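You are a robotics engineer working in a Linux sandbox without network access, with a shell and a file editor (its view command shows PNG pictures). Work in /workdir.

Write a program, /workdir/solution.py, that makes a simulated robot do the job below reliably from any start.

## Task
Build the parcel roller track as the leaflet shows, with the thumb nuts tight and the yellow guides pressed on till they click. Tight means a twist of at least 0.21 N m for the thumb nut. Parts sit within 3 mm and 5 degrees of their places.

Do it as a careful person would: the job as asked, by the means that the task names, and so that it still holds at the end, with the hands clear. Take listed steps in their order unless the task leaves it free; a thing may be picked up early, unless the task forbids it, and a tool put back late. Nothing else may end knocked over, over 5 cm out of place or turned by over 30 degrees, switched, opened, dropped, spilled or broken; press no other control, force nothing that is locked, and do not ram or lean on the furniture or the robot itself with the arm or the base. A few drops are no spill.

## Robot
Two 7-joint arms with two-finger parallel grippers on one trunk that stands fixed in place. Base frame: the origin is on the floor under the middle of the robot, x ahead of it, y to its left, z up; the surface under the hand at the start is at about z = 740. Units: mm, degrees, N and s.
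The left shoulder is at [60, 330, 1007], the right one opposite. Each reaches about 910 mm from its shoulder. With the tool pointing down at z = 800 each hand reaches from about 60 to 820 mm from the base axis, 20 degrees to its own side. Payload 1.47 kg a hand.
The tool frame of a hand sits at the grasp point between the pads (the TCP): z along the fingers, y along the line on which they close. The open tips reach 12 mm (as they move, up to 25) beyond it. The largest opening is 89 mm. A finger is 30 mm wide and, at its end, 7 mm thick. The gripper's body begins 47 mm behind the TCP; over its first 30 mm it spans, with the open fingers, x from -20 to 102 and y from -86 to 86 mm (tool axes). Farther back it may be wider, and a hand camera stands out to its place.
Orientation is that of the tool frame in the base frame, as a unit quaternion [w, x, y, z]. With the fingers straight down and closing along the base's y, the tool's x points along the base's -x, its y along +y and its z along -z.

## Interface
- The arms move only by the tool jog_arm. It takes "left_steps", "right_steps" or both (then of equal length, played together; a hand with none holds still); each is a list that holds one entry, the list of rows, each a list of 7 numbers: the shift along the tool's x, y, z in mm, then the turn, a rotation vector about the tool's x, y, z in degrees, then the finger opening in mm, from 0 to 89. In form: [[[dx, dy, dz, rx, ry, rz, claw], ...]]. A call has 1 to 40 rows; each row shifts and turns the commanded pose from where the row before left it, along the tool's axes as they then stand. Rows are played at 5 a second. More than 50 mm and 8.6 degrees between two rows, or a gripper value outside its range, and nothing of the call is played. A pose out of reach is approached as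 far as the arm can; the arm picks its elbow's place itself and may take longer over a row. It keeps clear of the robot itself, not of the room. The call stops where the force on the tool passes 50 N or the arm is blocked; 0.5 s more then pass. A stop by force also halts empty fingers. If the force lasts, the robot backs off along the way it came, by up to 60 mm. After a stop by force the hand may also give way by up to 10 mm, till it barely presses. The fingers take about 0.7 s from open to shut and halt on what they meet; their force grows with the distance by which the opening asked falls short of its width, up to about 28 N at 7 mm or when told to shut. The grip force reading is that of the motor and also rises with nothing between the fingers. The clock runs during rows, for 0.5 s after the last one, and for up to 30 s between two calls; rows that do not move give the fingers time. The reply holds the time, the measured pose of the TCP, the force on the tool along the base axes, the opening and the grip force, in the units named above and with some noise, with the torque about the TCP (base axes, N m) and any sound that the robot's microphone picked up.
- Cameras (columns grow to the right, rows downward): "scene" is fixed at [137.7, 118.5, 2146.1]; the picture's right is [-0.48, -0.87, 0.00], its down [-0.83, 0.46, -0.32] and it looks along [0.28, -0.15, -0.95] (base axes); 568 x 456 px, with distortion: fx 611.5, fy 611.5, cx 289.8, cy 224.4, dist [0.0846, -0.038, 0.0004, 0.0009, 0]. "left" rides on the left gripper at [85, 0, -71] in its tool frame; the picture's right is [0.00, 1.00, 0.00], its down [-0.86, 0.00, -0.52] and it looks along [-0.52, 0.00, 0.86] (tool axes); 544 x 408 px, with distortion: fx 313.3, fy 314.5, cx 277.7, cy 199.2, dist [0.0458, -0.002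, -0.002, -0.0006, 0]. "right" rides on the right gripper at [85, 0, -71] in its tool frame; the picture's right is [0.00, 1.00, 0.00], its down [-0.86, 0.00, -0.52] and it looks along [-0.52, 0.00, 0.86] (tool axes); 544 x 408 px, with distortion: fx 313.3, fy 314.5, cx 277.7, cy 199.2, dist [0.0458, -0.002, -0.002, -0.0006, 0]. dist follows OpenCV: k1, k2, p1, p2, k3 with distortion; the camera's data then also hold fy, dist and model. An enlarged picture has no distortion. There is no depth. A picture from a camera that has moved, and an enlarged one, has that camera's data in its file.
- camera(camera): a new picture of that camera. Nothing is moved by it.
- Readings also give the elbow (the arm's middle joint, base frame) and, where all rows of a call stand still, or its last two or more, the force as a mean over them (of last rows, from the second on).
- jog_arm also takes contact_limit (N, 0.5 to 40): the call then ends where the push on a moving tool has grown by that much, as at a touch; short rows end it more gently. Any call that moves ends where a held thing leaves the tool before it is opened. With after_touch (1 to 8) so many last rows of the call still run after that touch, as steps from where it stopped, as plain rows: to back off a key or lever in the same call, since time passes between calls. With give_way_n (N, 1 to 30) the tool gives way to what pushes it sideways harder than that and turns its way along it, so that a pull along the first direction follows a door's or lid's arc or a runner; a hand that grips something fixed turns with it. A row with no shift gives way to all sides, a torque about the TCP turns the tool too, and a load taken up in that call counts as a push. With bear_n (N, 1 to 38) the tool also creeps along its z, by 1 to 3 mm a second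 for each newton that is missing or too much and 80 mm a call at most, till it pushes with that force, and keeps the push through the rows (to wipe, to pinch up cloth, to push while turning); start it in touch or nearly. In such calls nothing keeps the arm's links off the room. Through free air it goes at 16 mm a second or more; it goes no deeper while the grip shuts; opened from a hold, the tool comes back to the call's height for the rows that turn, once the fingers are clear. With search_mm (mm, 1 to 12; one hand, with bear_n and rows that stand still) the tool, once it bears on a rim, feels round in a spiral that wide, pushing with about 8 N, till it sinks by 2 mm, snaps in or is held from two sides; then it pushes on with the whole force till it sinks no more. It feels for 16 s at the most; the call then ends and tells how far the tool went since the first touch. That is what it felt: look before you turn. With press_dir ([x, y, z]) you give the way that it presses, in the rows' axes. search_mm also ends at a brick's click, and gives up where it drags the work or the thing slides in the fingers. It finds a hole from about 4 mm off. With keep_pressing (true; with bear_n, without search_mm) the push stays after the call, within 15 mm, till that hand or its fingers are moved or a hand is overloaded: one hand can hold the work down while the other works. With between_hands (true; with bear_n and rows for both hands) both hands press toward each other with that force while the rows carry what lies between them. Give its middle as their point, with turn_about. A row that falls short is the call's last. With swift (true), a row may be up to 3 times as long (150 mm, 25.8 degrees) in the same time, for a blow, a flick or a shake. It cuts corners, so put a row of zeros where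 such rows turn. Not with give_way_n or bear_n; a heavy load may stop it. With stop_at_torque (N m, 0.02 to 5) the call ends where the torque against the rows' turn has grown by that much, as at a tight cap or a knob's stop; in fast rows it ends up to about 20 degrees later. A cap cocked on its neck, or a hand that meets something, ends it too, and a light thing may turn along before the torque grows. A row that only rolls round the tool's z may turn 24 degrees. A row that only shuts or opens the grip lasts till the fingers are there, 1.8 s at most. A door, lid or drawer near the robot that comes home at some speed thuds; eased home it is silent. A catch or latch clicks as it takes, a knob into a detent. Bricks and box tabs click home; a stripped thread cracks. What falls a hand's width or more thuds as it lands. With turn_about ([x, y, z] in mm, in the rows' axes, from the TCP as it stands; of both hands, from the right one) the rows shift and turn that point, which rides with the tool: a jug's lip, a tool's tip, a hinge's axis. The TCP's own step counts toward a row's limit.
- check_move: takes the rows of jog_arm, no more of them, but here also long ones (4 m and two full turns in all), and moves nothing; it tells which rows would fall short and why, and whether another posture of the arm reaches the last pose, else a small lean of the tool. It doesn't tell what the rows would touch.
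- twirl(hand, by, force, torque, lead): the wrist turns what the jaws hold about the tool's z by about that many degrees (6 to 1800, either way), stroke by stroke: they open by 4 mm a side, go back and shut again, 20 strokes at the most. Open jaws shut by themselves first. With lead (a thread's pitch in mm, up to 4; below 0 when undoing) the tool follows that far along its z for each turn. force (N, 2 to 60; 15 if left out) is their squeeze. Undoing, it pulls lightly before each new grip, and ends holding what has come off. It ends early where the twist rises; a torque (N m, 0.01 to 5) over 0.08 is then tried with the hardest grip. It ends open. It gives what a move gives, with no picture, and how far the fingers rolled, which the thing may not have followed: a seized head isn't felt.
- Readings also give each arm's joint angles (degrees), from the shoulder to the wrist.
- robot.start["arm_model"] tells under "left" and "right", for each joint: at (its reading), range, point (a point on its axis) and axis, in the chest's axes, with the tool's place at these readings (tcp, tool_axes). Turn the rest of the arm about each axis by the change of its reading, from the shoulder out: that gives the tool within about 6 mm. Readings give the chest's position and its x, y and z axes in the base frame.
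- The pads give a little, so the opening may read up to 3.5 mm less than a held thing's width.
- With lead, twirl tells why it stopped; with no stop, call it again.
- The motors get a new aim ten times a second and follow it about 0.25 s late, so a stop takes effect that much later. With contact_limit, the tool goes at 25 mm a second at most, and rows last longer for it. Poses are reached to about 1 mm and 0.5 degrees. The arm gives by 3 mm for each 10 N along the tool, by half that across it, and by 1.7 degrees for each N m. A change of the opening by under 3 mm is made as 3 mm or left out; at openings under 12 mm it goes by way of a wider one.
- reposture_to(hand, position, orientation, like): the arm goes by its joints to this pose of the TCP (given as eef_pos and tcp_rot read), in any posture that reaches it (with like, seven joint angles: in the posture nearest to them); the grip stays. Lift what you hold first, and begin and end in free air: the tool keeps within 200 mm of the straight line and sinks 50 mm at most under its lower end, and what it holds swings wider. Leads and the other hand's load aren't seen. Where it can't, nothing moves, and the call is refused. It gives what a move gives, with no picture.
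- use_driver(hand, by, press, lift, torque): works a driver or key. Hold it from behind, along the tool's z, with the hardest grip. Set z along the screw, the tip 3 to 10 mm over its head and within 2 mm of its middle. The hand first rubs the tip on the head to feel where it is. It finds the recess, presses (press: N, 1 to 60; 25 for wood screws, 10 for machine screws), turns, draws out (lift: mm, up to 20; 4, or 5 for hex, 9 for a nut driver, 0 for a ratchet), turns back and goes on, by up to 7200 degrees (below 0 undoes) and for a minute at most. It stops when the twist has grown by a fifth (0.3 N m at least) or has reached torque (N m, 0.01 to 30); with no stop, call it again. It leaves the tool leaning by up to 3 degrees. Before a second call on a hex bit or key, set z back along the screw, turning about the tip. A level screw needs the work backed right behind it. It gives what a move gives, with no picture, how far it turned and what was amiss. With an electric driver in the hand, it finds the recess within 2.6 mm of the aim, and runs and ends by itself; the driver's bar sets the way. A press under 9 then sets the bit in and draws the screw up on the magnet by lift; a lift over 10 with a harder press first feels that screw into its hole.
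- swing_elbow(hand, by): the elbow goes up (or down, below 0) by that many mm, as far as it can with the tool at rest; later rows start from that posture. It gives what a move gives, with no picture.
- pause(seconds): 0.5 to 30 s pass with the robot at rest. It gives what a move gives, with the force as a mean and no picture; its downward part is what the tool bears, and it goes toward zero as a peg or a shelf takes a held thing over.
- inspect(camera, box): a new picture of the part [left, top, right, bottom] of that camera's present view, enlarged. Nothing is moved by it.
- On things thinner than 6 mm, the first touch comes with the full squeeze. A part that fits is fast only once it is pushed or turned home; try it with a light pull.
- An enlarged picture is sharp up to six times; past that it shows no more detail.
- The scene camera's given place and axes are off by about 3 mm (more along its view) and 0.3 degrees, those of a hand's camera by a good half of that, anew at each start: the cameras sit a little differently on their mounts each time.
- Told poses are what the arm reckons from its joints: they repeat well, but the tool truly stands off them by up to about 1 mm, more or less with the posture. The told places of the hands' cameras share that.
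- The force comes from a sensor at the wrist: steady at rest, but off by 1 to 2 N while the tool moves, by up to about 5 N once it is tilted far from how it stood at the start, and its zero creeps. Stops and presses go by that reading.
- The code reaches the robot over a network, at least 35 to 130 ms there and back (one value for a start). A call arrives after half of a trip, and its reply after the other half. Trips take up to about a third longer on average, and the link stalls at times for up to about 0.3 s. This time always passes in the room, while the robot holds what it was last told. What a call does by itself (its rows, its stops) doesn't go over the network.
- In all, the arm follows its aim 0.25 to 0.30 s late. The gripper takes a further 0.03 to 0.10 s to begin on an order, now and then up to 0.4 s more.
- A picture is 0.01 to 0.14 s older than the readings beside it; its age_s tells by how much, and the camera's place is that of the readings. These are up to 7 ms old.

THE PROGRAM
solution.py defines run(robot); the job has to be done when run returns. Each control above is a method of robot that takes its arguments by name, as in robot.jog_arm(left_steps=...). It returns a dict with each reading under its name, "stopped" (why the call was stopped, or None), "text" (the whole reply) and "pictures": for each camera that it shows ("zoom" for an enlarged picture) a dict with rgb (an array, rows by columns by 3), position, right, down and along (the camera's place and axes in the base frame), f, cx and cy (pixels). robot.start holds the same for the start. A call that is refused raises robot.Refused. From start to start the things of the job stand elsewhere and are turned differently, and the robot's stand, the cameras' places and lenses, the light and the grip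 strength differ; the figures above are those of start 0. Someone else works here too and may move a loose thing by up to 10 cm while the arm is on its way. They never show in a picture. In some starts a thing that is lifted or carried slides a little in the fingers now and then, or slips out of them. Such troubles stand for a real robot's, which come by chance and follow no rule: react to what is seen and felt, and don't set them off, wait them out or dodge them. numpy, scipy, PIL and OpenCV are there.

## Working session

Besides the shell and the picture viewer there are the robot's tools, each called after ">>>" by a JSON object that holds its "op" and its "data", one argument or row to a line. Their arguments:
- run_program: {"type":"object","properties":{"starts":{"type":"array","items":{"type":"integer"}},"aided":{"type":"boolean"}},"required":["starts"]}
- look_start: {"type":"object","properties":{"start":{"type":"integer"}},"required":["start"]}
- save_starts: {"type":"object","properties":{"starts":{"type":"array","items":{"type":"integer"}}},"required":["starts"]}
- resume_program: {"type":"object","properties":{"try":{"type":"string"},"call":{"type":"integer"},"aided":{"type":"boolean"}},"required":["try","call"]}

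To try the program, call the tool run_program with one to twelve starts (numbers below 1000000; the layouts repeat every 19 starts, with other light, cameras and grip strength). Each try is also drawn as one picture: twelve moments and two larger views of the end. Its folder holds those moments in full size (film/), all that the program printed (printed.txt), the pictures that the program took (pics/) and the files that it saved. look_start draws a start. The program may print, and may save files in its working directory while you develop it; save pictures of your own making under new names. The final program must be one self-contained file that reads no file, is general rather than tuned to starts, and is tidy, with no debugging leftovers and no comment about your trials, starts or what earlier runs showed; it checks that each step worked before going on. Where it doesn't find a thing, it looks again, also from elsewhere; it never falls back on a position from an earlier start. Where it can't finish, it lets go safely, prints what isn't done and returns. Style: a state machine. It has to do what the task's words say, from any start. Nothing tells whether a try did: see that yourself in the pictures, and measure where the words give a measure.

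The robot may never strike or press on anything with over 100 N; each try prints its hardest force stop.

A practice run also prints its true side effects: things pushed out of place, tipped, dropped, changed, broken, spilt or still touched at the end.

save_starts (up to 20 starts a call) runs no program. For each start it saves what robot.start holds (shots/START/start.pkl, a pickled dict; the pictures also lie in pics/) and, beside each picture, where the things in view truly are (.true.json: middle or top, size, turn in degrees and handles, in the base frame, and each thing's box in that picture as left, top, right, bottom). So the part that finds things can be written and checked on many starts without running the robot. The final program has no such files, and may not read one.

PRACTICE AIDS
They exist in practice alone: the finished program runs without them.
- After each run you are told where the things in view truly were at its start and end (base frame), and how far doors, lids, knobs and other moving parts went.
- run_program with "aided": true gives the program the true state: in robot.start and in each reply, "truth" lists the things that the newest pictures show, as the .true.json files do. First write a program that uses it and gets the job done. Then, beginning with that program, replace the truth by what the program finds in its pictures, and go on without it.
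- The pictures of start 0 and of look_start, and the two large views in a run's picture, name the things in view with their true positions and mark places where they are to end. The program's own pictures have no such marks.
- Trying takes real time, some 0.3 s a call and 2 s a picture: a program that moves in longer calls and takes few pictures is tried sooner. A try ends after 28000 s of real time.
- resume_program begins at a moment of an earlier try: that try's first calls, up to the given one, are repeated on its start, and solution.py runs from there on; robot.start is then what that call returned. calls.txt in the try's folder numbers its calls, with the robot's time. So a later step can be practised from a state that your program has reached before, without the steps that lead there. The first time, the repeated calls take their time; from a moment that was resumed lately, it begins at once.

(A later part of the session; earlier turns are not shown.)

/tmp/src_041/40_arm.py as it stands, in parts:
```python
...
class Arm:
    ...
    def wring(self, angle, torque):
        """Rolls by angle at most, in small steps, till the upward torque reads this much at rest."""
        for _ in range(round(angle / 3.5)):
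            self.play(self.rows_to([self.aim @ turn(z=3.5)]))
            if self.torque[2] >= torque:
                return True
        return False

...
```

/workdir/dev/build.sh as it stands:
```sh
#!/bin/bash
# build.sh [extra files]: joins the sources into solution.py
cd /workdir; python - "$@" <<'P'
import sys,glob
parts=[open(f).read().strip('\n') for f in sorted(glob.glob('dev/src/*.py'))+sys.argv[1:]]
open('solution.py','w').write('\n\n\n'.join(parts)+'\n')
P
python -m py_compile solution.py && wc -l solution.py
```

```bash
cd /workdir && cat dev/dbg.py; cat dev/src/50_plan.py
```

```text
# ---- development overlay: logging and snapshots ----
import pickle, time, os, json, traceback, io, warnings
warnings.simplefilter("ignore")
np.set_printoptions(suppress=True, precision=2, linewidth=200)
_LOG = []
_NAMED = {}
for _n, _k in dict(RAIL=RAIL, NUT=NUT, ROLLER=ROLLER, GUIDE=GUIDE, STOP=STOP).items():
    _NAMED[_n] = _k
    for _i, _l in enumerate(_k.lies):
        _NAMED[f"{_n}.{_i}"] = _l
        _NAMED[f"{_n}.{_i}.shape"] = _l.shape
for _n in "BED ROOM CHOCKS Job Arm Table Slot Part Plan View Shape Solid State Fit".split():
    _NAMED[_n] = globals()[_n]
_IDS = {id(v): k for k, v in _NAMED.items()}


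class _Spy:
    def __init__(self, robot):
        self._r, self.start, self.Refused, self.calls, self.clock, self.last = robot, robot.start, robot.Refused, 0, 0.0, robot.start
        self.pics, self.truth = 0, None
    def __getattr__(self, name):
        f = getattr(self._r, name)
        def call(**kw):
            self.calls += 1
            try:
                r = f(**kw)
            except self.Refused as e:
                log(f"   #{self.calls} {name} REFUSED {e}")
                raise
            self.clock, self.last = r.get("clock", self.clock), r
            self.pics += bool(r.get("pictures"))
            if r.get("truth"): self.truth = r["truth"]
            side = "left" if "left_steps" in kw or "left" in (kw.get("hand"), kw.get("camera")) else "right"
            if name == "camera":
                log(f"   #{self.calls} camera {kw['camera']}")
            elif name != "inspect":
                rows = kw.get(side + "_steps", [[]])[0]
                heard = re.findall(r"heard[^\n]*", r["text"])
                opts = {k: v for k, v in kw.items() if not k.endswith("_steps") and k not in ("like", "orientation", "position", "hand", "camera")}
                log(f"   #{self.calls} t={self.clock:.1f} {name} {side[0]} n={len(rows)} {opts or ''} p={r.get(side+'_eef_pos')} F={r.get(side+'_contact_force')} T={r.get(side+'_wrist_torque')} w={r.get(side+'_width')} {r['stopped'] or ''} {heard or ''}")
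            return r
        return call


def log(text):
    with open("log.txt", "a") as f:
        f.write(text + "\n")


def _six(p):
    return np.r_[p[:3, 3], Rotation.from_matrix(p[:3, :3]).as_euler("xyz", degrees=True)].round(1).tolist()


def _dump(obj, path, spy):
    class P(pickle.Pickler):
        def persistent_id(self, o):
            return "robot" if o is spy else _IDS.get(id(o))
    with open(path, "wb") as f:
        P(f).dump(obj)


def _load(path, spy):
    class U(pickle.Unpickler):
        def persistent_load(self, key):
            return spy if key == "robot" else _NAMED[key]
    with open(path, "rb") as f:
        return U(f).load()


def _view_state(self):
    return {k: (v.astype(np.float16) if k == "rgb" else v) for k, v in self.__dict__.items() if k not in ("edges", "paints")}
def _view_set(self, d):
    self.__dict__.update(d); self.rgb = self.rgb.astype(np.float32)
View.__getstate__, View.__setstate__ = _view_state, _view_set


def _wrap(owner, name, after):
    f = getattr(owner, name) if not isinstance(owner, dict) else owner[name]
    def g(*a, **k):
        r = f(*a, **k)
        try:
            after(r, *a, **k)
        except Exception as e:
            log(f"   (log failed {name}: {e!r})")
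        return r
    if isinstance(owner, dict): owner[name] = g
    else: setattr(owner, name, g)


_FITS = []
_wrap(globals(), "refine", lambda r, views, shape, pose, *a, **k: _FITS.append((r, pose)))
_BEST = []
_wrap(globals(), "best_fit", lambda r, *a: _BEST.append(r[1]))
def _m():
    return f"match {_FITS[-1][0].match:.2f}/{_FITS[-1][0].amount:.0f}"
_old_held = Job.locate_held
def _locate_held(self, view, *a, **k):
    before, n = self.held, len(_FITS)
    try:
        return _old_held(self, view, *a, **k)
    finally:
        log(f"  held {[round(f.match, 2) for f, _ in _FITS[n:]] or [0]} change {untwist(invert(before) @ self.held).round(1).tolist()} pose {_six(self.arm.pose @ self.held)}")
Job.locate_held = _locate_held
_old_track = Job.locate_track
def _locate_track(self, view, *a, **k):
    before = self.table.bed
    try:
        return _old_track(self, view, *a, **k)
    finally:
        log(f"  track {_m()} change {untwist(invert(before) @ self.table.bed).round(2).tolist()} bed {_six(self.table.bed)}")
Job.locate_track = _locate_track
_wrap(Job, "locate_laid", lambda r, self, view, slot, *a, **k: log(f"  laid {slot.kind.name} {_m()} off-home {untwist(invert(slot.home) @ invert(self.table.bed) @ _FITS[-1][0].pose).round(1).tolist()}" + (f" misfit {np.round(self.table.misfit(slot, r), 1)}" if r is not None else " NONE")))
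_wrap(globals(), "fit_closely", lambda r, views, part, table: log(f"  closely {r.kind.name} lie {r.kind.lies.index(r.lie)} match {_BEST[-1].match:.2f}/{_BEST[-1].amount:.0f} {_six(r.pose)} from {_six(part.pose)}"))
_wrap(globals(), "find_parts", lambda r, *a: [log(f"  found {p.kind.name} {s:.2f} lie {p.kind.lies.index(p.lie)} {_six(p.pose)}") for s, p in r] + [log("  found ---")])
_wrap(globals(), "fit_finger_tips", lambda r, views: log(f"  tips {len(views)} {r.match:.2f} {[round(f.match, 2) for f, _ in _FITS[-9:]]} singly {[round(judge([v], OPEN_FINGER_TIPS, r.pose).match, 2) for v in views]}"))
_wrap(Arm, "calibrate", lambda r, self: log(f"  calibrate {self.side} {None if self.mount_fix is None else untwist(self.mount_fix).round(2).tolist()}"))
def _plan_log(r, self):
    p = r[0]
    log(f"  plan {r[1].name} " + ("NONE" if p is None else f"{p.arm.side} cost {p.cost:.1f} open {p.opening} tool-in-part {_six(invert(p.held))} grip {_six(p.grip)} goal {_six(p.goal)} slack {p.arm.slack(p.grip):.0f},{p.arm.slack(p.goal @ invert(p.held)):.0f}"))
_wrap(Job, "make_plan", _plan_log)
_LOOKS = []
def _look_log(r, self):
    _LOOKS.append(dict(call=self.robot.calls, pic=self.robot.pics, side=self.side, pose=r.pose, tool=self.pose, width=self.width, truth=self.robot.truth))
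_wrap(Arm, "look", _look_log)
_OVER = []
def _over_log(r, self, *a):
    _OVER.append(dict(call=self.robot.calls, pic=self.robot.pics, side=self.side, pose=r.pose, blind=np.packbits(r.blind), truth=self.robot.truth))
_wrap(Arm, "overview", _over_log)

_old_step = Job.step
def _step(self, state):
    spy = self.robot
    os.makedirs("snap", exist_ok=True)
    _dump((self, state, spy.calls, spy.pics), f"snap/{spy.calls:04d}_{state.name}.pkl", spy)
    number = self.table.slots.index(self.slot) + 1 if self.slot else 0
    log(f"{state.name} call {spy.calls} t={spy.clock:.0f} cpu={time.process_time():.0f} slot {number} {self.slot.kind.name if self.slot else ''}")
    troubles = self.troubles
    r = _old_step(self, state)
    if self.troubles != troubles:
        log(f"!! TROUBLE in {state.name}")
    return r
Job.step = _step
_print = print
def print(*a):
    log("PRINT " + " ".join(map(str, a)))
    _print(*a)


def run(robot):
    spy = _Spy(robot)
    conf = json.load(open("/workdir/dev/conf.json")) if os.path.exists("/workdir/dev/conf.json") else {}
    state, job = State.CALIBRATE, None
    if conf.get("skip_tighten"):
        def _skip(self):
            self.reviewed.add(NUT)
            return self.finish_slot()
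        Job.tighten = _skip
    try:
        if conf.get("resume") and robot.start["clock"] > 0:
            job, state, spy.calls, spy.pics = _load(conf["resume"], spy)
            for arm in job.arms:
                arm.reading = robot.start
        else:
            job = Job(spy)
        while state is not State.END:
            if conf.get("until") and job.table and job.table.slots[conf["until"] - 1].done:
                break
            if conf.get("survey_only") and state is State.CHOOSE:
                break
            if job.troubles >= conf.get("troubles", 99) or spy.clock > conf.get("clock", 1e9):
                break
            state = job.step(state)
        _print(f"t={spy.clock:.0f} calls={spy.calls} pics={spy.pics} cpu={time.process_time():.0f} troubles={job.troubles} done={''.join('x' if s.done else '.' for s in job.table.slots)} {[(i+1, s.doubt) for i, s in enumerate(job.table.slots) if s.doubt]}")
    except Exception:
        log(traceback.format_exc())
        _print(traceback.format_exc()[-300:])
    finally:
        pickle.dump(_LOOKS, open("looks.pkl", "wb"))
        pickle.dump(_OVER, open("over.pkl", "wb"))
# --------------------------------------------------------------------------------------------
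# Planning
# --------------------------------------------------------------------------------------------

LEANS = (0, 10, -10, 20, -20, 30, 45, 60)
RELEASE_GAP = 6.0                       # by which the fingers open to let go
MIDWAY = shift(450, 0, MAT_Z)           # where both arms reach well
STROKE, THREAD_PITCH = 70.0, 1.25


@dataclass
class Plan:
    """How an arm takes a part, and where the part is to go."""
    arm: Arm
    part: Part
    grip: np.ndarray        # the tool's pose
    goal: np.ndarray        # the part's pose
    cost: float
    opening: float = WIDE_OPEN

    @property
    def held(self):
        return invert(self.grip) @ self.part.pose


def tilt_of(tool):
    return angle_between(tool[:3, 2], (0, 0, -1))


def grip_pose(lie, pose, spot, flip=0, lean=0):
    """The tool's pose that grips a part at a spot along its x."""
    inset = 5.0
    return (pose @ shift(spot, 0, lie.shape.high[2] - lie.depth + inset) @ turn(z=flip) @ DOWN
            @ turn(y=lean) @ shift(z=inset - tip_reach(lie.width)))


def rolled(pose, shape, roll):
    """The pose turned about the line along the foot of its shape."""
    foot = shift(z=shape.low[2] + 2)
    return pose @ foot @ turn(x=roll) @ invert(foot)


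def grips(arm, part, table):
    """The ways in which the arm can grip the part, as plans without a goal.

    Where the reach is short, the fingers roll a long part a little as they close on it.
    """
    lie = part.lie
    ways = range(0, 180, 30) if lie.is_round else (0,)
    rolls = (0, 6, -6, 9, -9, 12, -12) if part.kind.is_long else (0,)
    for way, spot, flip, lean in itertools.product(ways, lie.spots, (0, 180), LEANS):
        for roll in rolls:
            pose = rolled(part.pose @ turn(z=way), lie.shape, roll)
            grip = grip_pose(lie, pose, spot, flip, lean)
            if arm.strain(grip) == math.inf:
                continue
            failures = sum(apart(grip, failed) < 18 and abs(grip[:3, 1] @ failed[:3, 1]) > 0.95
                           for failed in table.failed_grips)
            blind = lie is GUIDE.upright and not shows_guide_end(grip @ CAMERA_IN_TOOL, pose)
            cost = (arm.strain(grip) + abs(spot) / 22 + abs(lean) / 15 + abs(roll)
                    + 0.5 * arm.parked + 3 * failures + 4 * blind)
            yield Plan(arm, replace(part, pose=pose), grip, None, cost)
            break


def make_room(plan, things, goal_things=None):
    """Sets the plan's opening and lifts its grip to get the hand clear. Returns whether it is."""
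    lie, to_tool = plan.part.lie, invert(plan.held)
    least = overlap([(lie.shape, np.eye(4))], place(to_tool, hand_points(lie.width + 7)), 2.5)
    if goal_things:
        hand = place(plan.goal @ to_tool, hand_points(lie.width + RELEASE_GAP))
        least = max(least, overlap(goal_things, hand, 0.5) / max(plan.goal[2, 2], 1e-3))
    for gap, spare in ((20, 6), (13, 6), (8, 6), (8, 0)):
        hands = np.vstack([hand_points(lie.width + more) for more in (0, gap, gap + spare)])
        lift = max(0.0, least, overlap(things, place(plan.grip, hands), 1.0))
        if lift <= 15 * abs(to_tool[2, 0]) + 2:
            plan.grip, plan.opening = plan.part.pose @ raised(to_tool, lift), lie.width + gap
            plan.cost += lift / 4 + (spare == 0)
            return True
    return False


def cheapest(plans, is_clear, tries=150):
    """The cheapest of the plans that is clear. The test may add to a plan's cost."""
    best = None
    for plan in sorted(plans, key=lambda plan: plan.cost)[:tries]:
        if best and plan.cost >= best.cost:
            break
        if is_clear(plan) and (not best or plan.cost < best.cost):
            best = plan
    return best


def carry_cost(arm, grip, tool):
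    if tilt_of(tool) > 50:
        return math.inf
    return arm.strain(tool) + tilt_of(tool) / 30 + angle_between(grip[:3, 0], tool[:3, 0]) / 180


def plan_carry(arms, part, goals, table):
    """The best plan that takes the part to one of the goals, which are (cost, pose) pairs."""
    plans = []
    for plan in (plan for arm in arms for plan in grips(arm, part, table)):
        to_tool = invert(plan.held)
        for cost, goal in goals:
            cost += plan.cost + carry_cost(plan.arm, plan.grip, goal @ to_tool)
            if cost < math.inf:
                plans.append(replace(plan, goal=goal, cost=cost))
    things = table.things(but=part)
    return cheapest(plans, lambda plan: make_room(plan, things, things))


def slot_goals(table, slot):
    """The poses in which a part may be brought to the slot.

    To gain reach, a long one may come a little rolled about its foot.
    """
    seat = raised(table.bed @ table.seat(slot), slot.kind.proud)
    ways = range(0, 360, 30) if slot.kind is NUT else (0, 180)
    rolls = np.arange(-15, 15.1, 1.5) if slot.kind.is_long else (0,)
    shape = slot.kind.upright.shape
    return [(abs(roll) / 4 + roll ** 2 / 20, rolled(seat @ turn(z=way), shape, roll))
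            for way in ways for roll in rolls]


def mat_goals(table, part, tipped=False, count=8):
    """Poses on free spots of the mat, near where both arms reach. tipped stands the part's x up."""
    shape, goals = part.lie.shape, []
    reach = shape.size.max() / 2
    half = (reach + 8, 40) if part.kind.is_long else (reach + 25, reach + 25)
    room = block(*(np.linspace(-h, h, round(h / 3)) for h in half), (0.5,))
    foot = room[[0, -1]].clip(-140, 140)
    height = shape.high[0 if tipped else 2]
    things = table.things(but=part)
    spots = [(apart(spot, MIDWAY) / 100 + way / 30, spot) for x, y, way in
             itertools.product(range(-400, 401, 15), range(-190, 100, 20), (0, 90))
             for spot in [table.room @ shift(x, y, MAT_Z - BED_Z) @ turn(z=way)]]
    for cost, spot in sorted(spots, key=lambda entry: entry[0]):
        if table.over_mat(place(spot, foot)).all() and overlap(things, place(spot, room), 0.0) <= 0:
            goals += [(cost, raised(spot, height) @ turn(z=way) @ turn(y=-90 * tipped))
                      for way in ((0, 180) if part.kind.is_long else range(0, 360, 45))]
            count -= 1
        if not count:
            break
    return goals


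def plan_held(arm, part, held, goals, table):
    """The plan with the best of the goals for a part that is in the hand already, or None."""
    plans = [Plan(arm, part, tool, goal, cost + carry_cost(arm, arm.aim, tool))
             for cost, goal in goals for tool in [goal @ invert(held)]]
    hand, things = hand_points(round(part.lie.width + RELEASE_GAP)), table.things()
    return cheapest([plan for plan in plans if plan.cost < math.inf],
                    lambda plan: overlap(things, place(plan.grip, hand), 0.0) < 1.5)


def taker_grip(part, pose, spot):
    """The upright pose of a part held at the meeting, and the other hand's grip beside spot."""
    upright = pose @ turn(x=part.lie.roll)
    along = (pose @ shift(spot))[:3, 3] - pose[:3, 3]
    spot = -math.copysign(part.kind.passing[1], along @ upright[:3, 0])
    return upright, grip_pose(part.kind.upright, upright, spot, 0 if upright[0, 0] > 0 else 180)


def plan_turn_over(arms, part, table):
    """The best plan by which one hand offers a long part so that the other gets it upright."""
    plans, meeting = [], shift(np.clip(table.room[0, 3] - 130, 480, 600), 0, 950)
    for giver, taker in (arms, arms[::-1]):
        roll = -math.copysign(part.lie.roll / 2, giver.shoulder[1])
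        for plan, way in itertools.product(grips(giver, part, table), (0, 180)):
            goal = meeting @ turn(x=roll) @ turn(z=way)
            offer, spot = goal @ invert(plan.held), invert(plan.held)[0, 3]
            upright, take = taker_grip(part, goal, spot)
            if (abs(spot) > 0.75 * part.kind.passing[0] and upright[2, 2] > -0.1
                    and offer[0, 0] > 0.9 and min(giver.slack(offer), taker.slack(take)) > 20):
                plans.append(replace(plan, goal=goal))
    things = table.things(but=part)
    return cheapest(plans, lambda plan: make_room(plan, things))


def plan_stroke(arms, knob, table, slot):
    """The arm and the tool's pose at the start of a stroke, for turning a nut by its knob.

    In mid stroke the fingers close across the rail; where the reach is short the tool leans out.
    """
    plans, opening = [], 42
    for arm, way, tilt in itertools.product(arms, (0, 180), range(0, 21, 4)):
        outward = turn(z=arm.azimuth(knob))
        start = (shift(*knob) @ outward @ turn(y=-tilt) @ invert(outward)
                 @ turn(z=heading_of(table.bed[:3, 0]) + way + STROKE / 2) @ DOWN
                 @ shift(z=6 - tip_reach(NUT.upright.width)))
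        strain = max(arm.strain(start), arm.strain(start @ turn(z=STROKE)))
        if strain < math.inf:
            plans.append(Plan(arm, None, start, None, strain + tilt / 3.5 + arm.parked, opening))
    things = table.things(but=slot)
    swept = np.vstack([place(turn(z=angle), hand_points(opening)) for angle in (0, STROKE)])
    return cheapest(plans, lambda plan: overlap(things, place(plan.grip, swept), 0.0) <= 0)


def plan_press(arms, point, table, slot):
    """The arm and the tool's pose for pressing on point with the tips of the shut fingers."""
    plans = []
    for arm, lean in itertools.product(arms, (0, 10, 20, 30, 40)):
        tool = tool_pose(point, arm.azimuth(point), lean) @ shift(14 * (lean > 0), 0, -tip_reach(0))
        if arm.strain(tool) < math.inf:
            plans.append(Plan(arm, None, tool, None, arm.strain(tool) + lean / 10 + arm.parked))
    things = table.things(but=slot)
    return cheapest(plans, lambda plan: overlap(things, place(plan.grip, hand_points(0)), 0.0) <= 0)


def route(arm, target, points, things, margin, level=0.0):
    """Stations up, across and down, as low as lets the tool's points pass over the things."""
    level = max(level, min(arm.aim[2, 3], target[2, 3]))
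    swing = angle_between(arm.aim[:3, 0], target[:3, 0])
    shares = np.linspace(0, 1, 3 + round(apart(arm.aim, target) / 12 + swing / 5))
    while True:
        ends = [arm.drawn_in(raised(pose, level - pose[2, 3])) if level > pose[2, 3] else pose
                for pose in (arm.aim, target)]
        swept = np.vstack([place(pose, points) for pose in arm.path(*ends, shares)])
        lift = overlap(things, swept, margin)
        if lift <= 0:
            return [*ends, target]
        level += lift + 1


def peck_offsets(kind):
    """Small offsets from a place at which to feel for it, the nearest first."""
    steps = itertools.product(*(range(-2, 3) if size else (0,) for size in kind.pecks))
    nearest = sorted(steps, key=lambda k: (np.square(k) @ (0.8, 0.9, 1), k))[:13]
    return [shift(x, y) @ turn(z=angle) for x, y, angle in np.multiply(nearest, kind.pecks)]
```

```bash
cd /workdir && sed -i 's/"""Rolls by angle at most, in small steps, till the upward torque reads this much at rest."""/"""Rolls by angle at most, in small steps, till the upward torque at rest is this high."""/' dev/src/40_arm.py && awk 'length>100{print FILENAME": "FNR}' dev/src/*.py; echo '{"troubles":99,"clock":3500}' > dev/conf.json && dev/build.sh dev/dbg.py && cp -r dev/src /tmp/src_043
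```

```text
2318 solution.py
```

>>> {"op": "run_program", "data": {
  "starts": [400,401,402,403,404,405,406,407,408,409,410,411]
}}

```text
start 400: the program ran to its end; ended at 1387 s after 746 calls; force stops 0; side effects: none; picture: runs/043_start400/film.png
truly, at the start (base frame, mm): notched rail middle [685.0, -205.0, 766.0], turned 0.0 degrees; notched rail middle [685.0, -265.0, 766.0], turned 0.0 degrees; steel roller middle [773.0, 270.0, 761.0], turned -90.0 degrees; steel roller middle [597.0, 270.0, 761.0], turned -90.0 degrees; steel roller middle [773.0, 328.0, 761.0], turned -90.0 degrees; steel roller middle [597.0, 328.0, 761.0], turned -90.0 degrees; steel roller middle [773.0, 386.0, 761.0], turned -90.0 degrees; steel roller middle [597.0, 386.0, 761.0], turned -90.0 degrees; steel roller middle [773.0, 444.0, 761.0], turned -90.0 degrees; end stop middle [570.0, -110.0, 780.0], turned -90.0 degrees; side guide middle [685.0, -325.0, 759.0], turned 0.0 degrees; side guide middle [782.0, -353.0, 759.0], turned 180.0 degrees; thumb nut middle [586.0, 34.0, 767.0], turned 4.0 degrees; thumb nut middle [496.0, -87.0, 758.0], turned -170.0 degrees; thumb nut middle [528.0, 48.0, 767.0], turned 173.0 degrees; thumb nut middle [510.0, -17.0, 767.0], turned -161.0 degrees
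truly, at the end (base frame, mm): notched rail middle [801.0, 31.0, 773.0], turned -90.0 degrees; notched rail middle [669.0, 31.0, 773.0], turned 90.0 degrees; steel roller middle [735.0, -84.0, 778.0], turned -90.0 degrees; steel roller middle [735.0, -46.0, 778.0], turned -90.0 degrees; steel roller middle [735.0, -8.0, 778.0], turned -90.0 degrees; steel roller middle [735.0, 31.0, 778.0], turned -90.0 degrees; steel roller middle [735.0, 68.0, 778.0], turned -90.0 degrees; steel roller middle [735.0, 107.0, 778.0], turned -90.0 degrees; steel roller middle [734.0, 145.0, 778.0], turned -90.0 degrees; end stop middle [735.0, -121.0, 787.0], turned -90.0 degrees; side guide middle [669.0, 31.0, 796.0], turned -90.0 degrees; side guide middle [801.0, 31.0, 796.0], turned -90.0 degrees; thumb nut middle [800.0, 182.0, 778.0], turned -19.0 degrees; thumb nut middle [669.0, -122.0, 778.0], turned 160.0 degrees; thumb nut middle [668.0, 182.0, 778.0], turned 157.0 degrees; thumb nut middle [801.0, -122.0, 778.0], turned -174.0 degrees
Trouble in PLACE: the left arm stopped: stopped in row 5 (left hand): the held thing left the tool; the commanded pose is now the measured one
Trouble in PLACE: the left arm stopped: stopped in row 4 (left hand): the held thing left the tool; the commanded pose is now the measured one
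t=1387 calls=746 pics=154 cpu=131 troubles=2 done=xxxxxxxxxxxxxxxx []

start 401: the program ran to its end; ended at 1259 s after 675 calls; force stops 0; side effects: none; picture: runs/043_start401/film.png
truly, at the start (base frame, mm): notched rail middle [635.0, -305.0, 766.0], turned 0.0 degrees; notched rail middle [635.0, -365.0, 766.0], turned 0.0 degrees; steel roller middle [723.0, 170.0, 761.0], turned -90.0 degrees; steel roller middle [547.0, 170.0, 761.0], turned -90.0 degrees; steel roller middle [723.0, 228.0, 761.0], turned -90.0 degrees; steel roller middle [547.0, 228.0, 761.0], turned -90.0 degrees; steel roller middle [723.0, 286.0, 761.0], turned -90.0 degrees; steel roller middle [547.0, 286.0, 761.0], turned -90.0 degrees; steel roller middle [723.0, 344.0, 761.0], turned -90.0 degrees; end stop middle [520.0, -210.0, 780.0], turned -90.0 degrees; side guide middle [570.0, -414.0, 759.0], turned -178.0 degrees; side guide middle [613.0, -518.0, 759.0], turned 28.0 degrees; thumb nut middle [559.0, 65.0, 767.0], turned -136.0 degrees; thumb nut middle [464.0, -117.0, 767.0], turned -64.0 degrees; thumb nut middle [489.0, -60.0, 767.0], turned -152.0 degrees; thumb nut middle [544.0, -117.0, 767.0], turned -117.0 degrees
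truly, at the end (base frame, mm): notched rail middle [750.0, -69.0, 773.0], turned 90.0 degrees; notched rail middle [620.0, -69.0, 773.0], turned 90.0 degrees; steel roller middle [686.0, -183.0, 778.0], turned -90.0 degrees; steel roller middle [685.0, -146.0, 778.0], turned -90.0 degrees; steel roller middle [685.0, -107.0, 778.0], turned -90.0 degrees; steel roller middle [685.0, -70.0, 778.0], turned -90.0 degrees; steel roller middle [685.0, -32.0, 778.0], turned -90.0 degrees; steel roller middle [684.0, 7.0, 778.0], turned -90.0 degrees; steel roller middle [685.0, 44.0, 778.0], turned -90.0 degrees; end stop middle [686.0, -221.0, 787.0], turned -90.0 degrees; side guide middle [750.0, -69.0, 796.0], turned 90.0 degrees; side guide middle [620.0, -69.0, 796.0], turned 90.0 degrees; thumb nut middle [751.0, 83.0, 778.0], turned -169.0 degrees; thumb nut middle [619.0, -222.0, 778.0], turned -80.0 degrees; thumb nut middle [619.0, 82.0, 778.0], turned -170.0 degrees; thumb nut middle [751.0, -221.0, 778.0], turned -142.0 degrees
t=1259 calls=675 pics=109 cpu=111 troubles=0 done=xxxxxxxxxxxxxxxx []

start 402: the program ran to its end; ended at 1263 s after 688 calls; force stops 0; side effects: none; picture: runs/043_start402/film.png
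truly, at the start (base frame, mm): notched rail middle [585.0, -205.0, 766.0], turned 0.0 degrees; notched rail middle [585.0, -265.0, 766.0], turned 0.0 degrees; steel roller middle [673.0, 270.0, 761.0], turned -90.0 degrees; steel roller middle [497.0, 270.0, 761.0], turned -90.0 degrees; steel roller middle [673.0, 328.0, 761.0], turned -90.0 degrees; steel roller middle [497.0, 328.0, 761.0], turned -90.0 degrees; steel roller middle [673.0, 386.0, 761.0], turned -90.0 degrees; steel roller middle [497.0, 386.0, 761.0], turned -90.0 degrees; steel roller middle [673.0, 444.0, 761.0], turned -90.0 degrees; end stop middle [470.0, -110.0, 780.0], turned -90.0 degrees; side guide middle [585.0, -325.0, 759.0], turned 0.0 degrees; side guide middle [518.0, -408.0, 759.0], turned -6.0 degrees; thumb nut middle [467.0, 207.0, 767.0], turned 167.0 degrees; thumb nut middle [517.0, 205.0, 767.0], turned -172.0 degrees; thumb nut middle [408.0, 26.0, 767.0], turned -130.0 degrees; thumb nut middle [437.0, 150.0, 767.0], turned 64.0 degrees
truly, at the end (base frame, mm): notched rail middle [700.0, 31.0, 773.0], turned 90.0 degrees; notched rail middle [569.0, 30.0, 773.0], turned 90.0 degrees; steel roller middle [635.0, -83.0, 778.0], turned -90.0 degrees; steel roller middle [635.0, -45.0, 778.0], turned -90.0 degrees; steel roller middle [634.0, -7.0, 778.0], turned -90.0 degrees; steel roller middle [635.0, 31.0, 778.0], turned -90.0 degrees; steel roller middle [634.0, 68.0, 778.0], turned -90.0 degrees; steel roller middle [634.0, 106.0, 778.0], turned -90.0 degrees; steel roller middle [635.0, 144.0, 778.0], turned -90.0 degrees; end stop middle [635.0, -122.0, 787.0], turned -90.0 degrees; side guide middle [700.0, 31.0, 796.0], turned -90.0 degrees; side guide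 middle [569.0, 30.0, 796.0], turned 90.0 degrees; thumb nut middle [568.0, 182.0, 778.0], turned 155.0 degrees; thumb nut middle [700.0, 182.0, 778.0], turned 161.0 degrees; thumb nut middle [700.0, -122.0, 778.0], turned -170.0 degrees; thumb nut middle [568.0, -122.0, 778.0], turned 40.0 degrees
Trouble in GRIP: the fingers shut to 0.0 mm on the thumb nut
t=1263 calls=688 pics=129 cpu=124 troubles=1 done=xxxxxxxxxxxxxxxx []

start 403: the program ran to its end; ended at 1284 s after 688 calls; force stops 0; side effects: none; picture: runs/043_start403/film.png
truly, at the start (base frame, mm): notched rail middle [585.0, -305.0, 766.0], turned 0.0 degrees; notched rail middle [659.0, -372.0, 766.0], turned 2.0 degrees; steel roller middle [673.0, 170.0, 761.0], turned -90.0 degrees; steel roller middle [497.0, 170.0, 761.0], turned -90.0 degrees; steel roller middle [673.0, 228.0, 761.0], turned -90.0 degrees; steel roller middle [497.0, 228.0, 761.0], turned -90.0 degrees; steel roller middle [673.0, 286.0, 761.0], turned -90.0 degrees; steel roller middle [497.0, 286.0, 761.0], turned -90.0 degrees; steel roller middle [673.0, 344.0, 761.0], turned -90.0 degrees; end stop middle [470.0, -210.0, 780.0], turned -90.0 degrees; side guide middle [585.0, -425.0, 759.0], turned 0.0 degrees; side guide middle [566.0, -543.0, 747.0], turned 3.0 degrees; thumb nut middle [513.0, 119.0, 767.0], turned 65.0 degrees; thumb nut middle [407.0, 1.0, 767.0], turned 70.0 degrees; thumb nut middle [426.0, -71.0, 767.0], turned -87.0 degrees; thumb nut middle [503.0, -63.0, 767.0], turned -88.0 degrees
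truly, at the end (base frame, mm): notched rail middle [569.0, -70.0, 773.0], turned 90.0 degrees; notched rail middle [700.0, -69.0, 773.0], turned 90.0 degrees; steel roller middle [634.0, -184.0, 778.0], turned -90.0 degrees; steel roller middle [635.0, -146.0, 778.0], turned -90.0 degrees; steel roller middle [634.0, -108.0, 778.0], turned -90.0 degrees; steel roller middle [634.0, -69.0, 778.0], turned -90.0 degrees; steel roller middle [634.0, -32.0, 778.0], turned -90.0 degrees; steel roller middle [634.0, 7.0, 778.0], turned -90.0 degrees; steel roller middle [635.0, 44.0, 778.0], turned -90.0 degrees; end stop middle [635.0, -221.0, 787.0], turned -90.0 degrees; side guide middle [700.0, -69.0, 796.0], turned -90.0 degrees; side guide middle [569.0, -70.0, 796.0], turned 90.0 degrees; thumb nut middle [701.0, 82.0, 778.0], turned 36.0 degrees; thumb nut middle [569.0, 83.0, 778.0], turned 67.0 degrees; thumb nut middle [569.0, -221.0, 778.0], turned -110.0 degrees; thumb nut middle [701.0, -222.0, 778.0], turned -128.0 degrees
t=1284 calls=688 pics=110 cpu=112 troubles=0 done=xxxxxxxxxxxxxxxx []

start 404: the program ran to its end; ended at 1205 s after 645 calls; force stops 0; side effects: none; picture: runs/043_start404/film.png
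truly, at the start (base frame, mm): notched rail middle [535.0, -255.0, 766.0], turned 0.0 degrees; notched rail middle [535.0, -315.0, 766.0], turned 0.0 degrees; steel roller middle [623.0, 220.0, 761.0], turned -90.0 degrees; steel roller middle [447.0, 220.0, 761.0], turned -90.0 degrees; steel roller middle [623.0, 278.0, 761.0], turned -90.0 degrees; steel roller middle [447.0, 278.0, 761.0], turned -90.0 degrees; steel roller middle [623.0, 336.0, 761.0], turned -90.0 degrees; steel roller middle [447.0, 336.0, 761.0], turned -90.0 degrees; steel roller middle [623.0, 394.0, 761.0], turned -90.0 degrees; end stop middle [420.0, -160.0, 780.0], turned -90.0 degrees; side guide middle [535.0, -375.0, 759.0], turned 0.0 degrees; side guide middle [622.0, -476.0, 758.0], turned -15.0 degrees; thumb nut middle [416.0, 163.0, 767.0], turned 153.0 degrees; thumb nut middle [404.0, 99.0, 767.0], turned 61.0 degrees; thumb nut middle [360.0, -168.0, 767.0], turned 136.0 degrees; thumb nut middle [397.0, -7.0, 767.0], turned 143.0 degrees
truly, at the end (base frame, mm): notched rail middle [651.0, -19.0, 773.0], turned 90.0 degrees; notched rail middle [519.0, -20.0, 773.0], turned 90.0 degrees; steel roller middle [586.0, -134.0, 778.0], turned -90.0 degrees; steel roller middle [585.0, -95.0, 778.0], turned -90.0 degrees; steel roller middle [585.0, -58.0, 778.0], turned -90.0 degrees; steel roller middle [585.0, -20.0, 778.0], turned -90.0 degrees; steel roller middle [584.0, 18.0, 778.0], turned -90.0 degrees; steel roller middle [585.0, 57.0, 778.0], turned -90.0 degrees; steel roller middle [584.0, 95.0, 778.0], turned -90.0 degrees; end stop middle [586.0, -171.0, 787.0], turned -90.0 degrees; side guide middle [519.0, -20.0, 796.0], turned 90.0 degrees; side guide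 middle [651.0, -19.0, 796.0], turned -90.0 degrees; thumb nut middle [651.0, 132.0, 778.0], turned 130.0 degrees; thumb nut middle [519.0, 132.0, 778.0], turned 41.0 degrees; thumb nut middle [519.0, -172.0, 778.0], turned 128.0 degrees; thumb nut middle [651.0, -172.0, 778.0], turned 100.0 degrees
t=1205 calls=645 pics=106 cpu=110 troubles=0 done=xxxxxxxxxxxxxxxx []

start 405: the program ran to its end; ended at 1299 s after 692 calls; force stops 0; side effects: none; picture: runs/043_start405/film.png
truly, at the start (base frame, mm): notched rail middle [635.0, -355.0, 766.0], turned 0.0 degrees; notched rail middle [635.0, -415.0, 766.0], turned 0.0 degrees; steel roller middle [723.0, 120.0, 761.0], turned -90.0 degrees; steel roller middle [547.0, 120.0, 761.0], turned -90.0 degrees; steel roller middle [723.0, 178.0, 761.0], turned -90.0 degrees; steel roller middle [547.0, 178.0, 761.0], turned -90.0 degrees; steel roller middle [723.0, 236.0, 761.0], turned -90.0 degrees; steel roller middle [547.0, 236.0, 761.0], turned -90.0 degrees; steel roller middle [723.0, 294.0, 761.0], turned -90.0 degrees; end stop middle [520.0, -260.0, 780.0], turned -90.0 degrees; side guide middle [635.0, -475.0, 759.0], turned 0.0 degrees; side guide middle [576.0, -556.0, 759.0], turned 172.0 degrees; thumb nut middle [601.0, 301.0, 767.0], turned -44.0 degrees; thumb nut middle [471.0, -209.0, 767.0], turned -174.0 degrees; thumb nut middle [461.0, 65.0, 767.0], turned 22.0 degrees; thumb nut middle [527.0, -113.0, 767.0], turned -109.0 degrees
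truly, at the end (base frame, mm): notched rail middle [751.0, -119.0, 773.0], turned 90.0 degrees; notched rail middle [619.0, -120.0, 773.0], turned 90.0 degrees; steel roller middle [684.0, -234.0, 778.0], turned -90.0 degrees; steel roller middle [684.0, -195.0, 778.0], turned -90.0 degrees; steel roller middle [684.0, -157.0, 778.0], turned -90.0 degrees; steel roller middle [684.0, -119.0, 778.0], turned -90.0 degrees; steel roller middle [685.0, -82.0, 778.0], turned -90.0 degrees; steel roller middle [685.0, -44.0, 778.0], turned -90.0 degrees; steel roller middle [685.0, -5.0, 778.0], turned -90.0 degrees; end stop middle [685.0, -272.0, 787.0], turned -90.0 degrees; side guide middle [751.0, -119.0, 796.0], turned -90.0 degrees; side guide middle [619.0, -120.0, 796.0], turned -90.0 degrees; thumb nut middle [750.0, 32.0, 778.0], turned -78.0 degrees; thumb nut middle [619.0, -272.0, 778.0], turned 157.0 degrees; thumb nut middle [618.0, 32.0, 778.0], turned 6.0 degrees; thumb nut middle [751.0, -272.0, 778.0], turned -142.0 degrees
t=1299 calls=692 pics=127 cpu=115 troubles=0 done=xxxxxxxxxxxxxxxx []

start 406: the program ran to its end; ended at 1279 s after 713 calls; force stops 0; side effects: none; picture: runs/043_start406/film.png
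truly, at the start (base frame, mm): notched rail middle [585.0, -355.0, 766.0], turned 0.0 degrees; notched rail middle [585.0, -415.0, 766.0], turned 0.0 degrees; steel roller middle [673.0, 120.0, 761.0], turned -90.0 degrees; steel roller middle [497.0, 120.0, 761.0], turned -90.0 degrees; steel roller middle [673.0, 178.0, 761.0], turned -90.0 degrees; steel roller middle [497.0, 178.0, 761.0], turned -90.0 degrees; steel roller middle [673.0, 236.0, 761.0], turned -90.0 degrees; steel roller middle [497.0, 236.0, 761.0], turned -90.0 degrees; steel roller middle [673.0, 294.0, 761.0], turned -90.0 degrees; end stop middle [470.0, -260.0, 780.0], turned -90.0 degrees; side guide middle [585.0, -475.0, 759.0], turned 0.0 degrees; side guide middle [585.0, -527.0, 759.0], turned 0.0 degrees; thumb nut middle [511.0, 51.0, 767.0], turned -32.0 degrees; thumb nut middle [467.0, -109.0, 767.0], turned -141.0 degrees; thumb nut middle [450.0, -184.0, 767.0], turned 83.0 degrees; thumb nut middle [751.0, -177.0, 767.0], turned -174.0 degrees
truly, at the end (base frame, mm): notched rail middle [701.0, -120.0, 773.0], turned 90.0 degrees; notched rail middle [569.0, -120.0, 773.0], turned 90.0 degrees; steel roller middle [636.0, -234.0, 778.0], turned -90.0 degrees; steel roller middle [636.0, -196.0, 778.0], turned -90.0 degrees; steel roller middle [635.0, -158.0, 778.0], turned -90.0 degrees; steel roller middle [635.0, -120.0, 778.0], turned -90.0 degrees; steel roller middle [634.0, -6.0, 778.0], turned -90.0 degrees; steel roller middle [634.0, -82.0, 778.0], turned -90.0 degrees; steel roller middle [634.0, -44.0, 778.0], turned -90.0 degrees; end stop middle [635.0, -271.0, 787.0], turned -90.0 degrees; side guide middle [701.0, -120.0, 796.0], turned -90.0 degrees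; side guide middle [569.0, -120.0, 796.0], turned 90.0 degrees; thumb nut middle [700.0, 32.0, 778.0], turned -52.0 degrees; thumb nut middle [568.0, 32.0, 778.0], turned -141.0 degrees; thumb nut middle [569.0, -272.0, 778.0], turned 38.0 degrees; thumb nut middle [701.0, -272.0, 778.0], turned 160.0 degrees
t=1279 calls=713 pics=147 cpu=126 troubles=0 done=xxxxxxxxxxxxxxxx []

start 407: the program ran to its end; ended at 1368 s after 717 calls; force stops 0; side effects: none; picture: runs/043_start407/film.png
truly, at the start (base frame, mm): notched rail middle [626.0, -388.0, 766.0], turned -178.0 degrees; notched rail middle [635.0, -465.0, 766.0], turned 0.0 degrees; steel roller middle [723.0, 70.0, 761.0], turned -90.0 degrees; steel roller middle [547.0, 70.0, 761.0], turned -90.0 degrees; steel roller middle [723.0, 128.0, 761.0], turned -90.0 degrees; steel roller middle [547.0, 128.0, 761.0], turned -90.0 degrees; steel roller middle [723.0, 186.0, 761.0], turned -90.0 degrees; steel roller middle [547.0, 186.0, 761.0], turned -90.0 degrees; steel roller middle [723.0, 244.0, 761.0], turned -90.0 degrees; end stop middle [520.0, -310.0, 780.0], turned -90.0 degrees; side guide middle [624.0, -619.0, 759.0], turned 173.0 degrees; side guide middle [635.0, -577.0, 759.0], turned 0.0 degrees; thumb nut middle [614.0, 277.0, 767.0], turned -141.0 degrees; thumb nut middle [457.0, 2.0, 767.0], turned 145.0 degrees; thumb nut middle [557.0, -21.0, 767.0], turned 117.0 degrees; thumb nut middle [557.0, -251.0, 767.0], turned -39.0 degrees
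truly, at the end (base frame, mm): notched rail middle [751.0, -169.0, 773.0], turned -90.0 degrees; notched rail middle [619.0, -170.0, 773.0], turned 90.0 degrees; steel roller middle [684.0, -284.0, 778.0], turned -90.0 degrees; steel roller middle [686.0, -246.0, 778.0], turned -90.0 degrees; steel roller middle [684.0, -208.0, 778.0], turned -90.0 degrees; steel roller middle [684.0, -169.0, 778.0], turned -90.0 degrees; steel roller middle [685.0, -132.0, 778.0], turned -90.0 degrees; steel roller middle [686.0, -94.0, 778.0], turned -90.0 degrees; steel roller middle [685.0, -56.0, 778.0], turned -90.0 degrees; end stop middle [685.0, -322.0, 787.0], turned -90.0 degrees; side guide middle [619.0, -170.0, 796.0], turned -90.0 degrees; side guide middle [751.0, -169.0, 796.0], turned -90.0 degrees; thumb nut middle [751.0, -17.0, 778.0], turned -171.0 degrees; thumb nut middle [619.0, -18.0, 778.0], turned 128.0 degrees; thumb nut middle [619.0, -322.0, 778.0], turned 70.0 degrees; thumb nut middle [751.0, -321.0, 778.0], turned -82.0 degrees
Trouble in LOOK: the right arm fell short
t=1368 calls=717 pics=147 cpu=133 troubles=1 done=xxxxxxxxxxxxxxxx []

start 408: the program ran to its end; ended at 1343 s after 742 calls; force stops 0; side effects: none; picture: runs/043_start408/film.png
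truly, at the start (base frame, mm): notched rail middle [535.0, -355.0, 766.0], turned 0.0 degrees; notched rail middle [535.0, -415.0, 766.0], turned 0.0 degrees; steel roller middle [623.0, 120.0, 761.0], turned -90.0 degrees; steel roller middle [447.0, 120.0, 761.0], turned -90.0 degrees; steel roller middle [623.0, 178.0, 761.0], turned -90.0 degrees; steel roller middle [447.0, 178.0, 761.0], turned -90.0 degrees; steel roller middle [623.0, 236.0, 761.0], turned -90.0 degrees; steel roller middle [447.0, 236.0, 761.0], turned -90.0 degrees; steel roller middle [623.0, 294.0, 761.0], turned -90.0 degrees; end stop middle [420.0, -260.0, 780.0], turned -90.0 degrees; side guide middle [535.0, -475.0, 759.0], turned 0.0 degrees; side guide middle [571.0, -531.0, 759.0], turned 6.0 degrees; thumb nut middle [357.0, 17.0, 767.0], turned 73.0 degrees; thumb nut middle [710.0, 31.0, 767.0], turned 6.0 degrees; thumb nut middle [386.0, -307.0, 767.0], turned 36.0 degrees; thumb nut middle [360.0, -178.0, 767.0], turned -70.0 degrees
truly, at the end (base frame, mm): notched rail middle [651.0, -119.0, 773.0], turned 90.0 degrees; notched rail middle [519.0, -121.0, 773.0], turned 90.0 degrees; steel roller middle [585.0, -234.0, 778.0], turned -89.0 degrees; steel roller middle [586.0, -196.0, 778.0], turned -89.0 degrees; steel roller middle [585.0, -158.0, 778.0], turned -89.0 degrees; steel roller middle [584.0, -120.0, 778.0], turned -89.0 degrees; steel roller middle [585.0, -82.0, 778.0], turned -89.0 degrees; steel roller middle [584.0, -44.0, 778.0], turned -89.0 degrees; steel roller middle [584.0, -6.0, 778.0], turned -89.0 degrees; end stop middle [585.0, -272.0, 787.0], turned -90.0 degrees; side guide middle [519.0, -121.0, 796.0], turned 90.0 degrees; side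 guide middle [651.0, -119.0, 796.0], turned 90.0 degrees; thumb nut middle [518.0, 32.0, 778.0], turned 73.0 degrees; thumb nut middle [650.0, 32.0, 778.0], turned -29.0 degrees; thumb nut middle [651.0, -272.0, 778.0], turned 11.0 degrees; thumb nut middle [519.0, -272.0, 778.0], turned -111.0 degrees
Trouble in GRIP: the fingers shut to 0.0 mm on the rail
t=1343 calls=742 pics=169 cpu=149 troubles=1 done=xxxxxxxxxxxxxxxx []

start 409: the program ran to its end; ended at 1282 s after 661 calls; force stops 0; side effects: none; picture: runs/043_start409/film.png
truly, at the start (base frame, mm): notched rail middle [635.0, -305.0, 766.0], turned 0.0 degrees; notched rail middle [635.0, -365.0, 766.0], turned 0.0 degrees; steel roller middle [723.0, 170.0, 761.0], turned -90.0 degrees; steel roller middle [547.0, 170.0, 761.0], turned -90.0 degrees; steel roller middle [723.0, 228.0, 761.0], turned -90.0 degrees; steel roller middle [547.0, 228.0, 761.0], turned -90.0 degrees; steel roller middle [723.0, 286.0, 761.0], turned -90.0 degrees; steel roller middle [547.0, 286.0, 761.0], turned -90.0 degrees; steel roller middle [723.0, 344.0, 761.0], turned -90.0 degrees; end stop middle [520.0, -210.0, 780.0], turned -90.0 degrees; side guide middle [635.0, -425.0, 759.0], turned 0.0 degrees; side guide middle [635.0, -477.0, 759.0], turned 0.0 degrees; thumb nut middle [803.0, -9.0, 767.0], turned 69.0 degrees; thumb nut middle [486.0, 45.0, 767.0], turned 1.0 degrees; thumb nut middle [478.0, -71.0, 767.0], turned 66.0 degrees; thumb nut middle [461.0, -173.0, 767.0], turned -22.0 degrees
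truly, at the end (base frame, mm): notched rail middle [750.0, -69.0, 773.0], turned 90.0 degrees; notched rail middle [618.0, -71.0, 773.0], turned 91.0 degrees; steel roller middle [686.0, -184.0, 778.0], turned -89.0 degrees; steel roller middle [685.0, -146.0, 778.0], turned -89.0 degrees; steel roller middle [685.0, -107.0, 778.0], turned -89.0 degrees; steel roller middle [685.0, -70.0, 778.0], turned -89.0 degrees; steel roller middle [684.0, -31.0, 778.0], turned -89.0 degrees; steel roller middle [684.0, 7.0, 778.0], turned -89.0 degrees; steel roller middle [684.0, 44.0, 778.0], turned -89.0 degrees; end stop middle [685.0, -222.0, 787.0], turned -90.0 degrees; side guide middle [750.0, -69.0, 796.0], turned -90.0 degrees; side guide middle [618.0, -71.0, 796.0], turned 91.0 degrees; thumb nut middle [749.0, 83.0, 778.0], turned 41.0 degrees; thumb nut middle [617.0, 82.0, 778.0], turned -23.0 degrees; thumb nut middle [751.0, -221.0, 778.0], turned 41.0 degrees; thumb nut middle [619.0, -222.0, 778.0], turned -47.0 degrees
t=1282 calls=661 pics=107 cpu=107 troubles=0 done=xxxxxxxxxxxxxxxx []

start 410: the program ran to its end; ended at 1441 s after 746 calls; force stops 0; side effects: none; picture: runs/043_start410/film.png
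truly, at the start (base frame, mm): notched rail middle [635.0, -305.0, 766.0], turned 0.0 degrees; notched rail middle [635.0, -365.0, 766.0], turned 0.0 degrees; steel roller middle [723.0, 170.0, 761.0], turned -90.0 degrees; steel roller middle [547.0, 170.0, 761.0], turned -90.0 degrees; steel roller middle [723.0, 228.0, 761.0], turned -90.0 degrees; steel roller middle [547.0, 228.0, 761.0], turned -90.0 degrees; steel roller middle [723.0, 286.0, 761.0], turned -90.0 degrees; steel roller middle [547.0, 286.0, 761.0], turned -90.0 degrees; steel roller middle [723.0, 344.0, 761.0], turned -90.0 degrees; end stop middle [520.0, -210.0, 780.0], turned -90.0 degrees; side guide middle [709.0, -456.0, 759.0], turned -170.0 degrees; side guide middle [705.0, -560.0, 750.0], turned 171.0 degrees; thumb nut middle [546.0, 341.0, 767.0], turned 36.0 degrees; thumb nut middle [520.0, 2.0, 767.0], turned 90.0 degrees; thumb nut middle [494.0, 50.0, 767.0], turned -17.0 degrees; thumb nut middle [569.0, -252.0, 767.0], turned -100.0 degrees
truly, at the end (base frame, mm): notched rail middle [750.0, -70.0, 773.0], turned 90.0 degrees; notched rail middle [618.0, -70.0, 773.0], turned 90.0 degrees; steel roller middle [684.0, -184.0, 778.0], turned -90.0 degrees; steel roller middle [684.0, -146.0, 778.0], turned -90.0 degrees; steel roller middle [683.0, -108.0, 778.0], turned -90.0 degrees; steel roller middle [685.0, -70.0, 778.0], turned -90.0 degrees; steel roller middle [685.0, -32.0, 778.0], turned -90.0 degrees; steel roller middle [684.0, 6.0, 778.0], turned -90.0 degrees; steel roller middle [685.0, 44.0, 778.0], turned -90.0 degrees; end stop middle [685.0, -221.0, 787.0], turned -90.0 degrees; side guide middle [750.0, -70.0, 796.0], turned -90.0 degrees; side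 guide middle [618.0, -70.0, 796.0], turned 90.0 degrees; thumb nut middle [751.0, 82.0, 778.0], turned -22.0 degrees; thumb nut middle [618.0, -222.0, 778.0], turned 68.0 degrees; thumb nut middle [619.0, 82.0, 778.0], turned -23.0 degrees; thumb nut middle [750.0, -222.0, 778.0], turned -111.0 degrees
Trouble in PLACE: the right arm stopped: stopped in row 4 (right hand): the held thing left the tool; the commanded pose is now the measured one
t=1441 calls=746 pics=136 cpu=161 troubles=1 done=xxxxxxxxxxxxxxxx []

start 411: the program ran to its end; ended at 1209 s after 653 calls; force stops 0; side effects: none; picture: runs/043_start411/film.png
truly, at the start (base frame, mm): notched rail middle [585.0, -255.0, 766.0], turned 0.0 degrees; notched rail middle [585.0, -315.0, 766.0], turned 0.0 degrees; steel roller middle [673.0, 220.0, 761.0], turned -90.0 degrees; steel roller middle [497.0, 220.0, 761.0], turned -90.0 degrees; steel roller middle [673.0, 278.0, 761.0], turned -90.0 degrees; steel roller middle [497.0, 278.0, 761.0], turned -90.0 degrees; steel roller middle [673.0, 336.0, 761.0], turned -90.0 degrees; steel roller middle [497.0, 336.0, 761.0], turned -90.0 degrees; steel roller middle [673.0, 394.0, 761.0], turned -90.0 degrees; end stop middle [470.0, -160.0, 780.0], turned -90.0 degrees; side guide middle [585.0, -375.0, 759.0], turned 0.0 degrees; side guide middle [664.0, -441.0, 759.0], turned -3.0 degrees; thumb nut middle [421.0, 41.0, 767.0], turned -2.0 degrees; thumb nut middle [437.0, -90.0, 767.0], turned 37.0 degrees; thumb nut middle [415.0, -31.0, 767.0], turned 30.0 degrees; thumb nut middle [408.0, -180.0, 767.0], turned 154.0 degrees
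truly, at the end (base frame, mm): notched rail middle [700.0, -19.0, 773.0], turned 90.0 degrees; notched rail middle [568.0, -19.0, 773.0], turned 90.0 degrees; steel roller middle [635.0, -134.0, 778.0], turned -90.0 degrees; steel roller middle [634.0, -95.0, 778.0], turned -90.0 degrees; steel roller middle [634.0, -57.0, 778.0], turned -90.0 degrees; steel roller middle [633.0, -20.0, 778.0], turned -90.0 degrees; steel roller middle [634.0, 19.0, 778.0], turned -90.0 degrees; steel roller middle [635.0, 56.0, 778.0], turned -90.0 degrees; steel roller middle [634.0, 95.0, 778.0], turned -90.0 degrees; end stop middle [635.0, -171.0, 787.0], turned -90.0 degrees; side guide middle [568.0, -19.0, 796.0], turned 90.0 degrees; side guide middle [700.0, -19.0, 796.0], turned -90.0 degrees; thumb nut middle [700.0, 132.0, 778.0], turned -29.0 degrees; thumb nut middle [700.0, -172.0, 778.0], turned 8.0 degrees; thumb nut middle [568.0, 133.0, 778.0], turned 7.0 degrees; thumb nut middle [568.0, -171.0, 778.0], turned 122.0 degrees
t=1209 calls=653 pics=106 cpu=107 troubles=0 done=xxxxxxxxxxxxxxxx []
```

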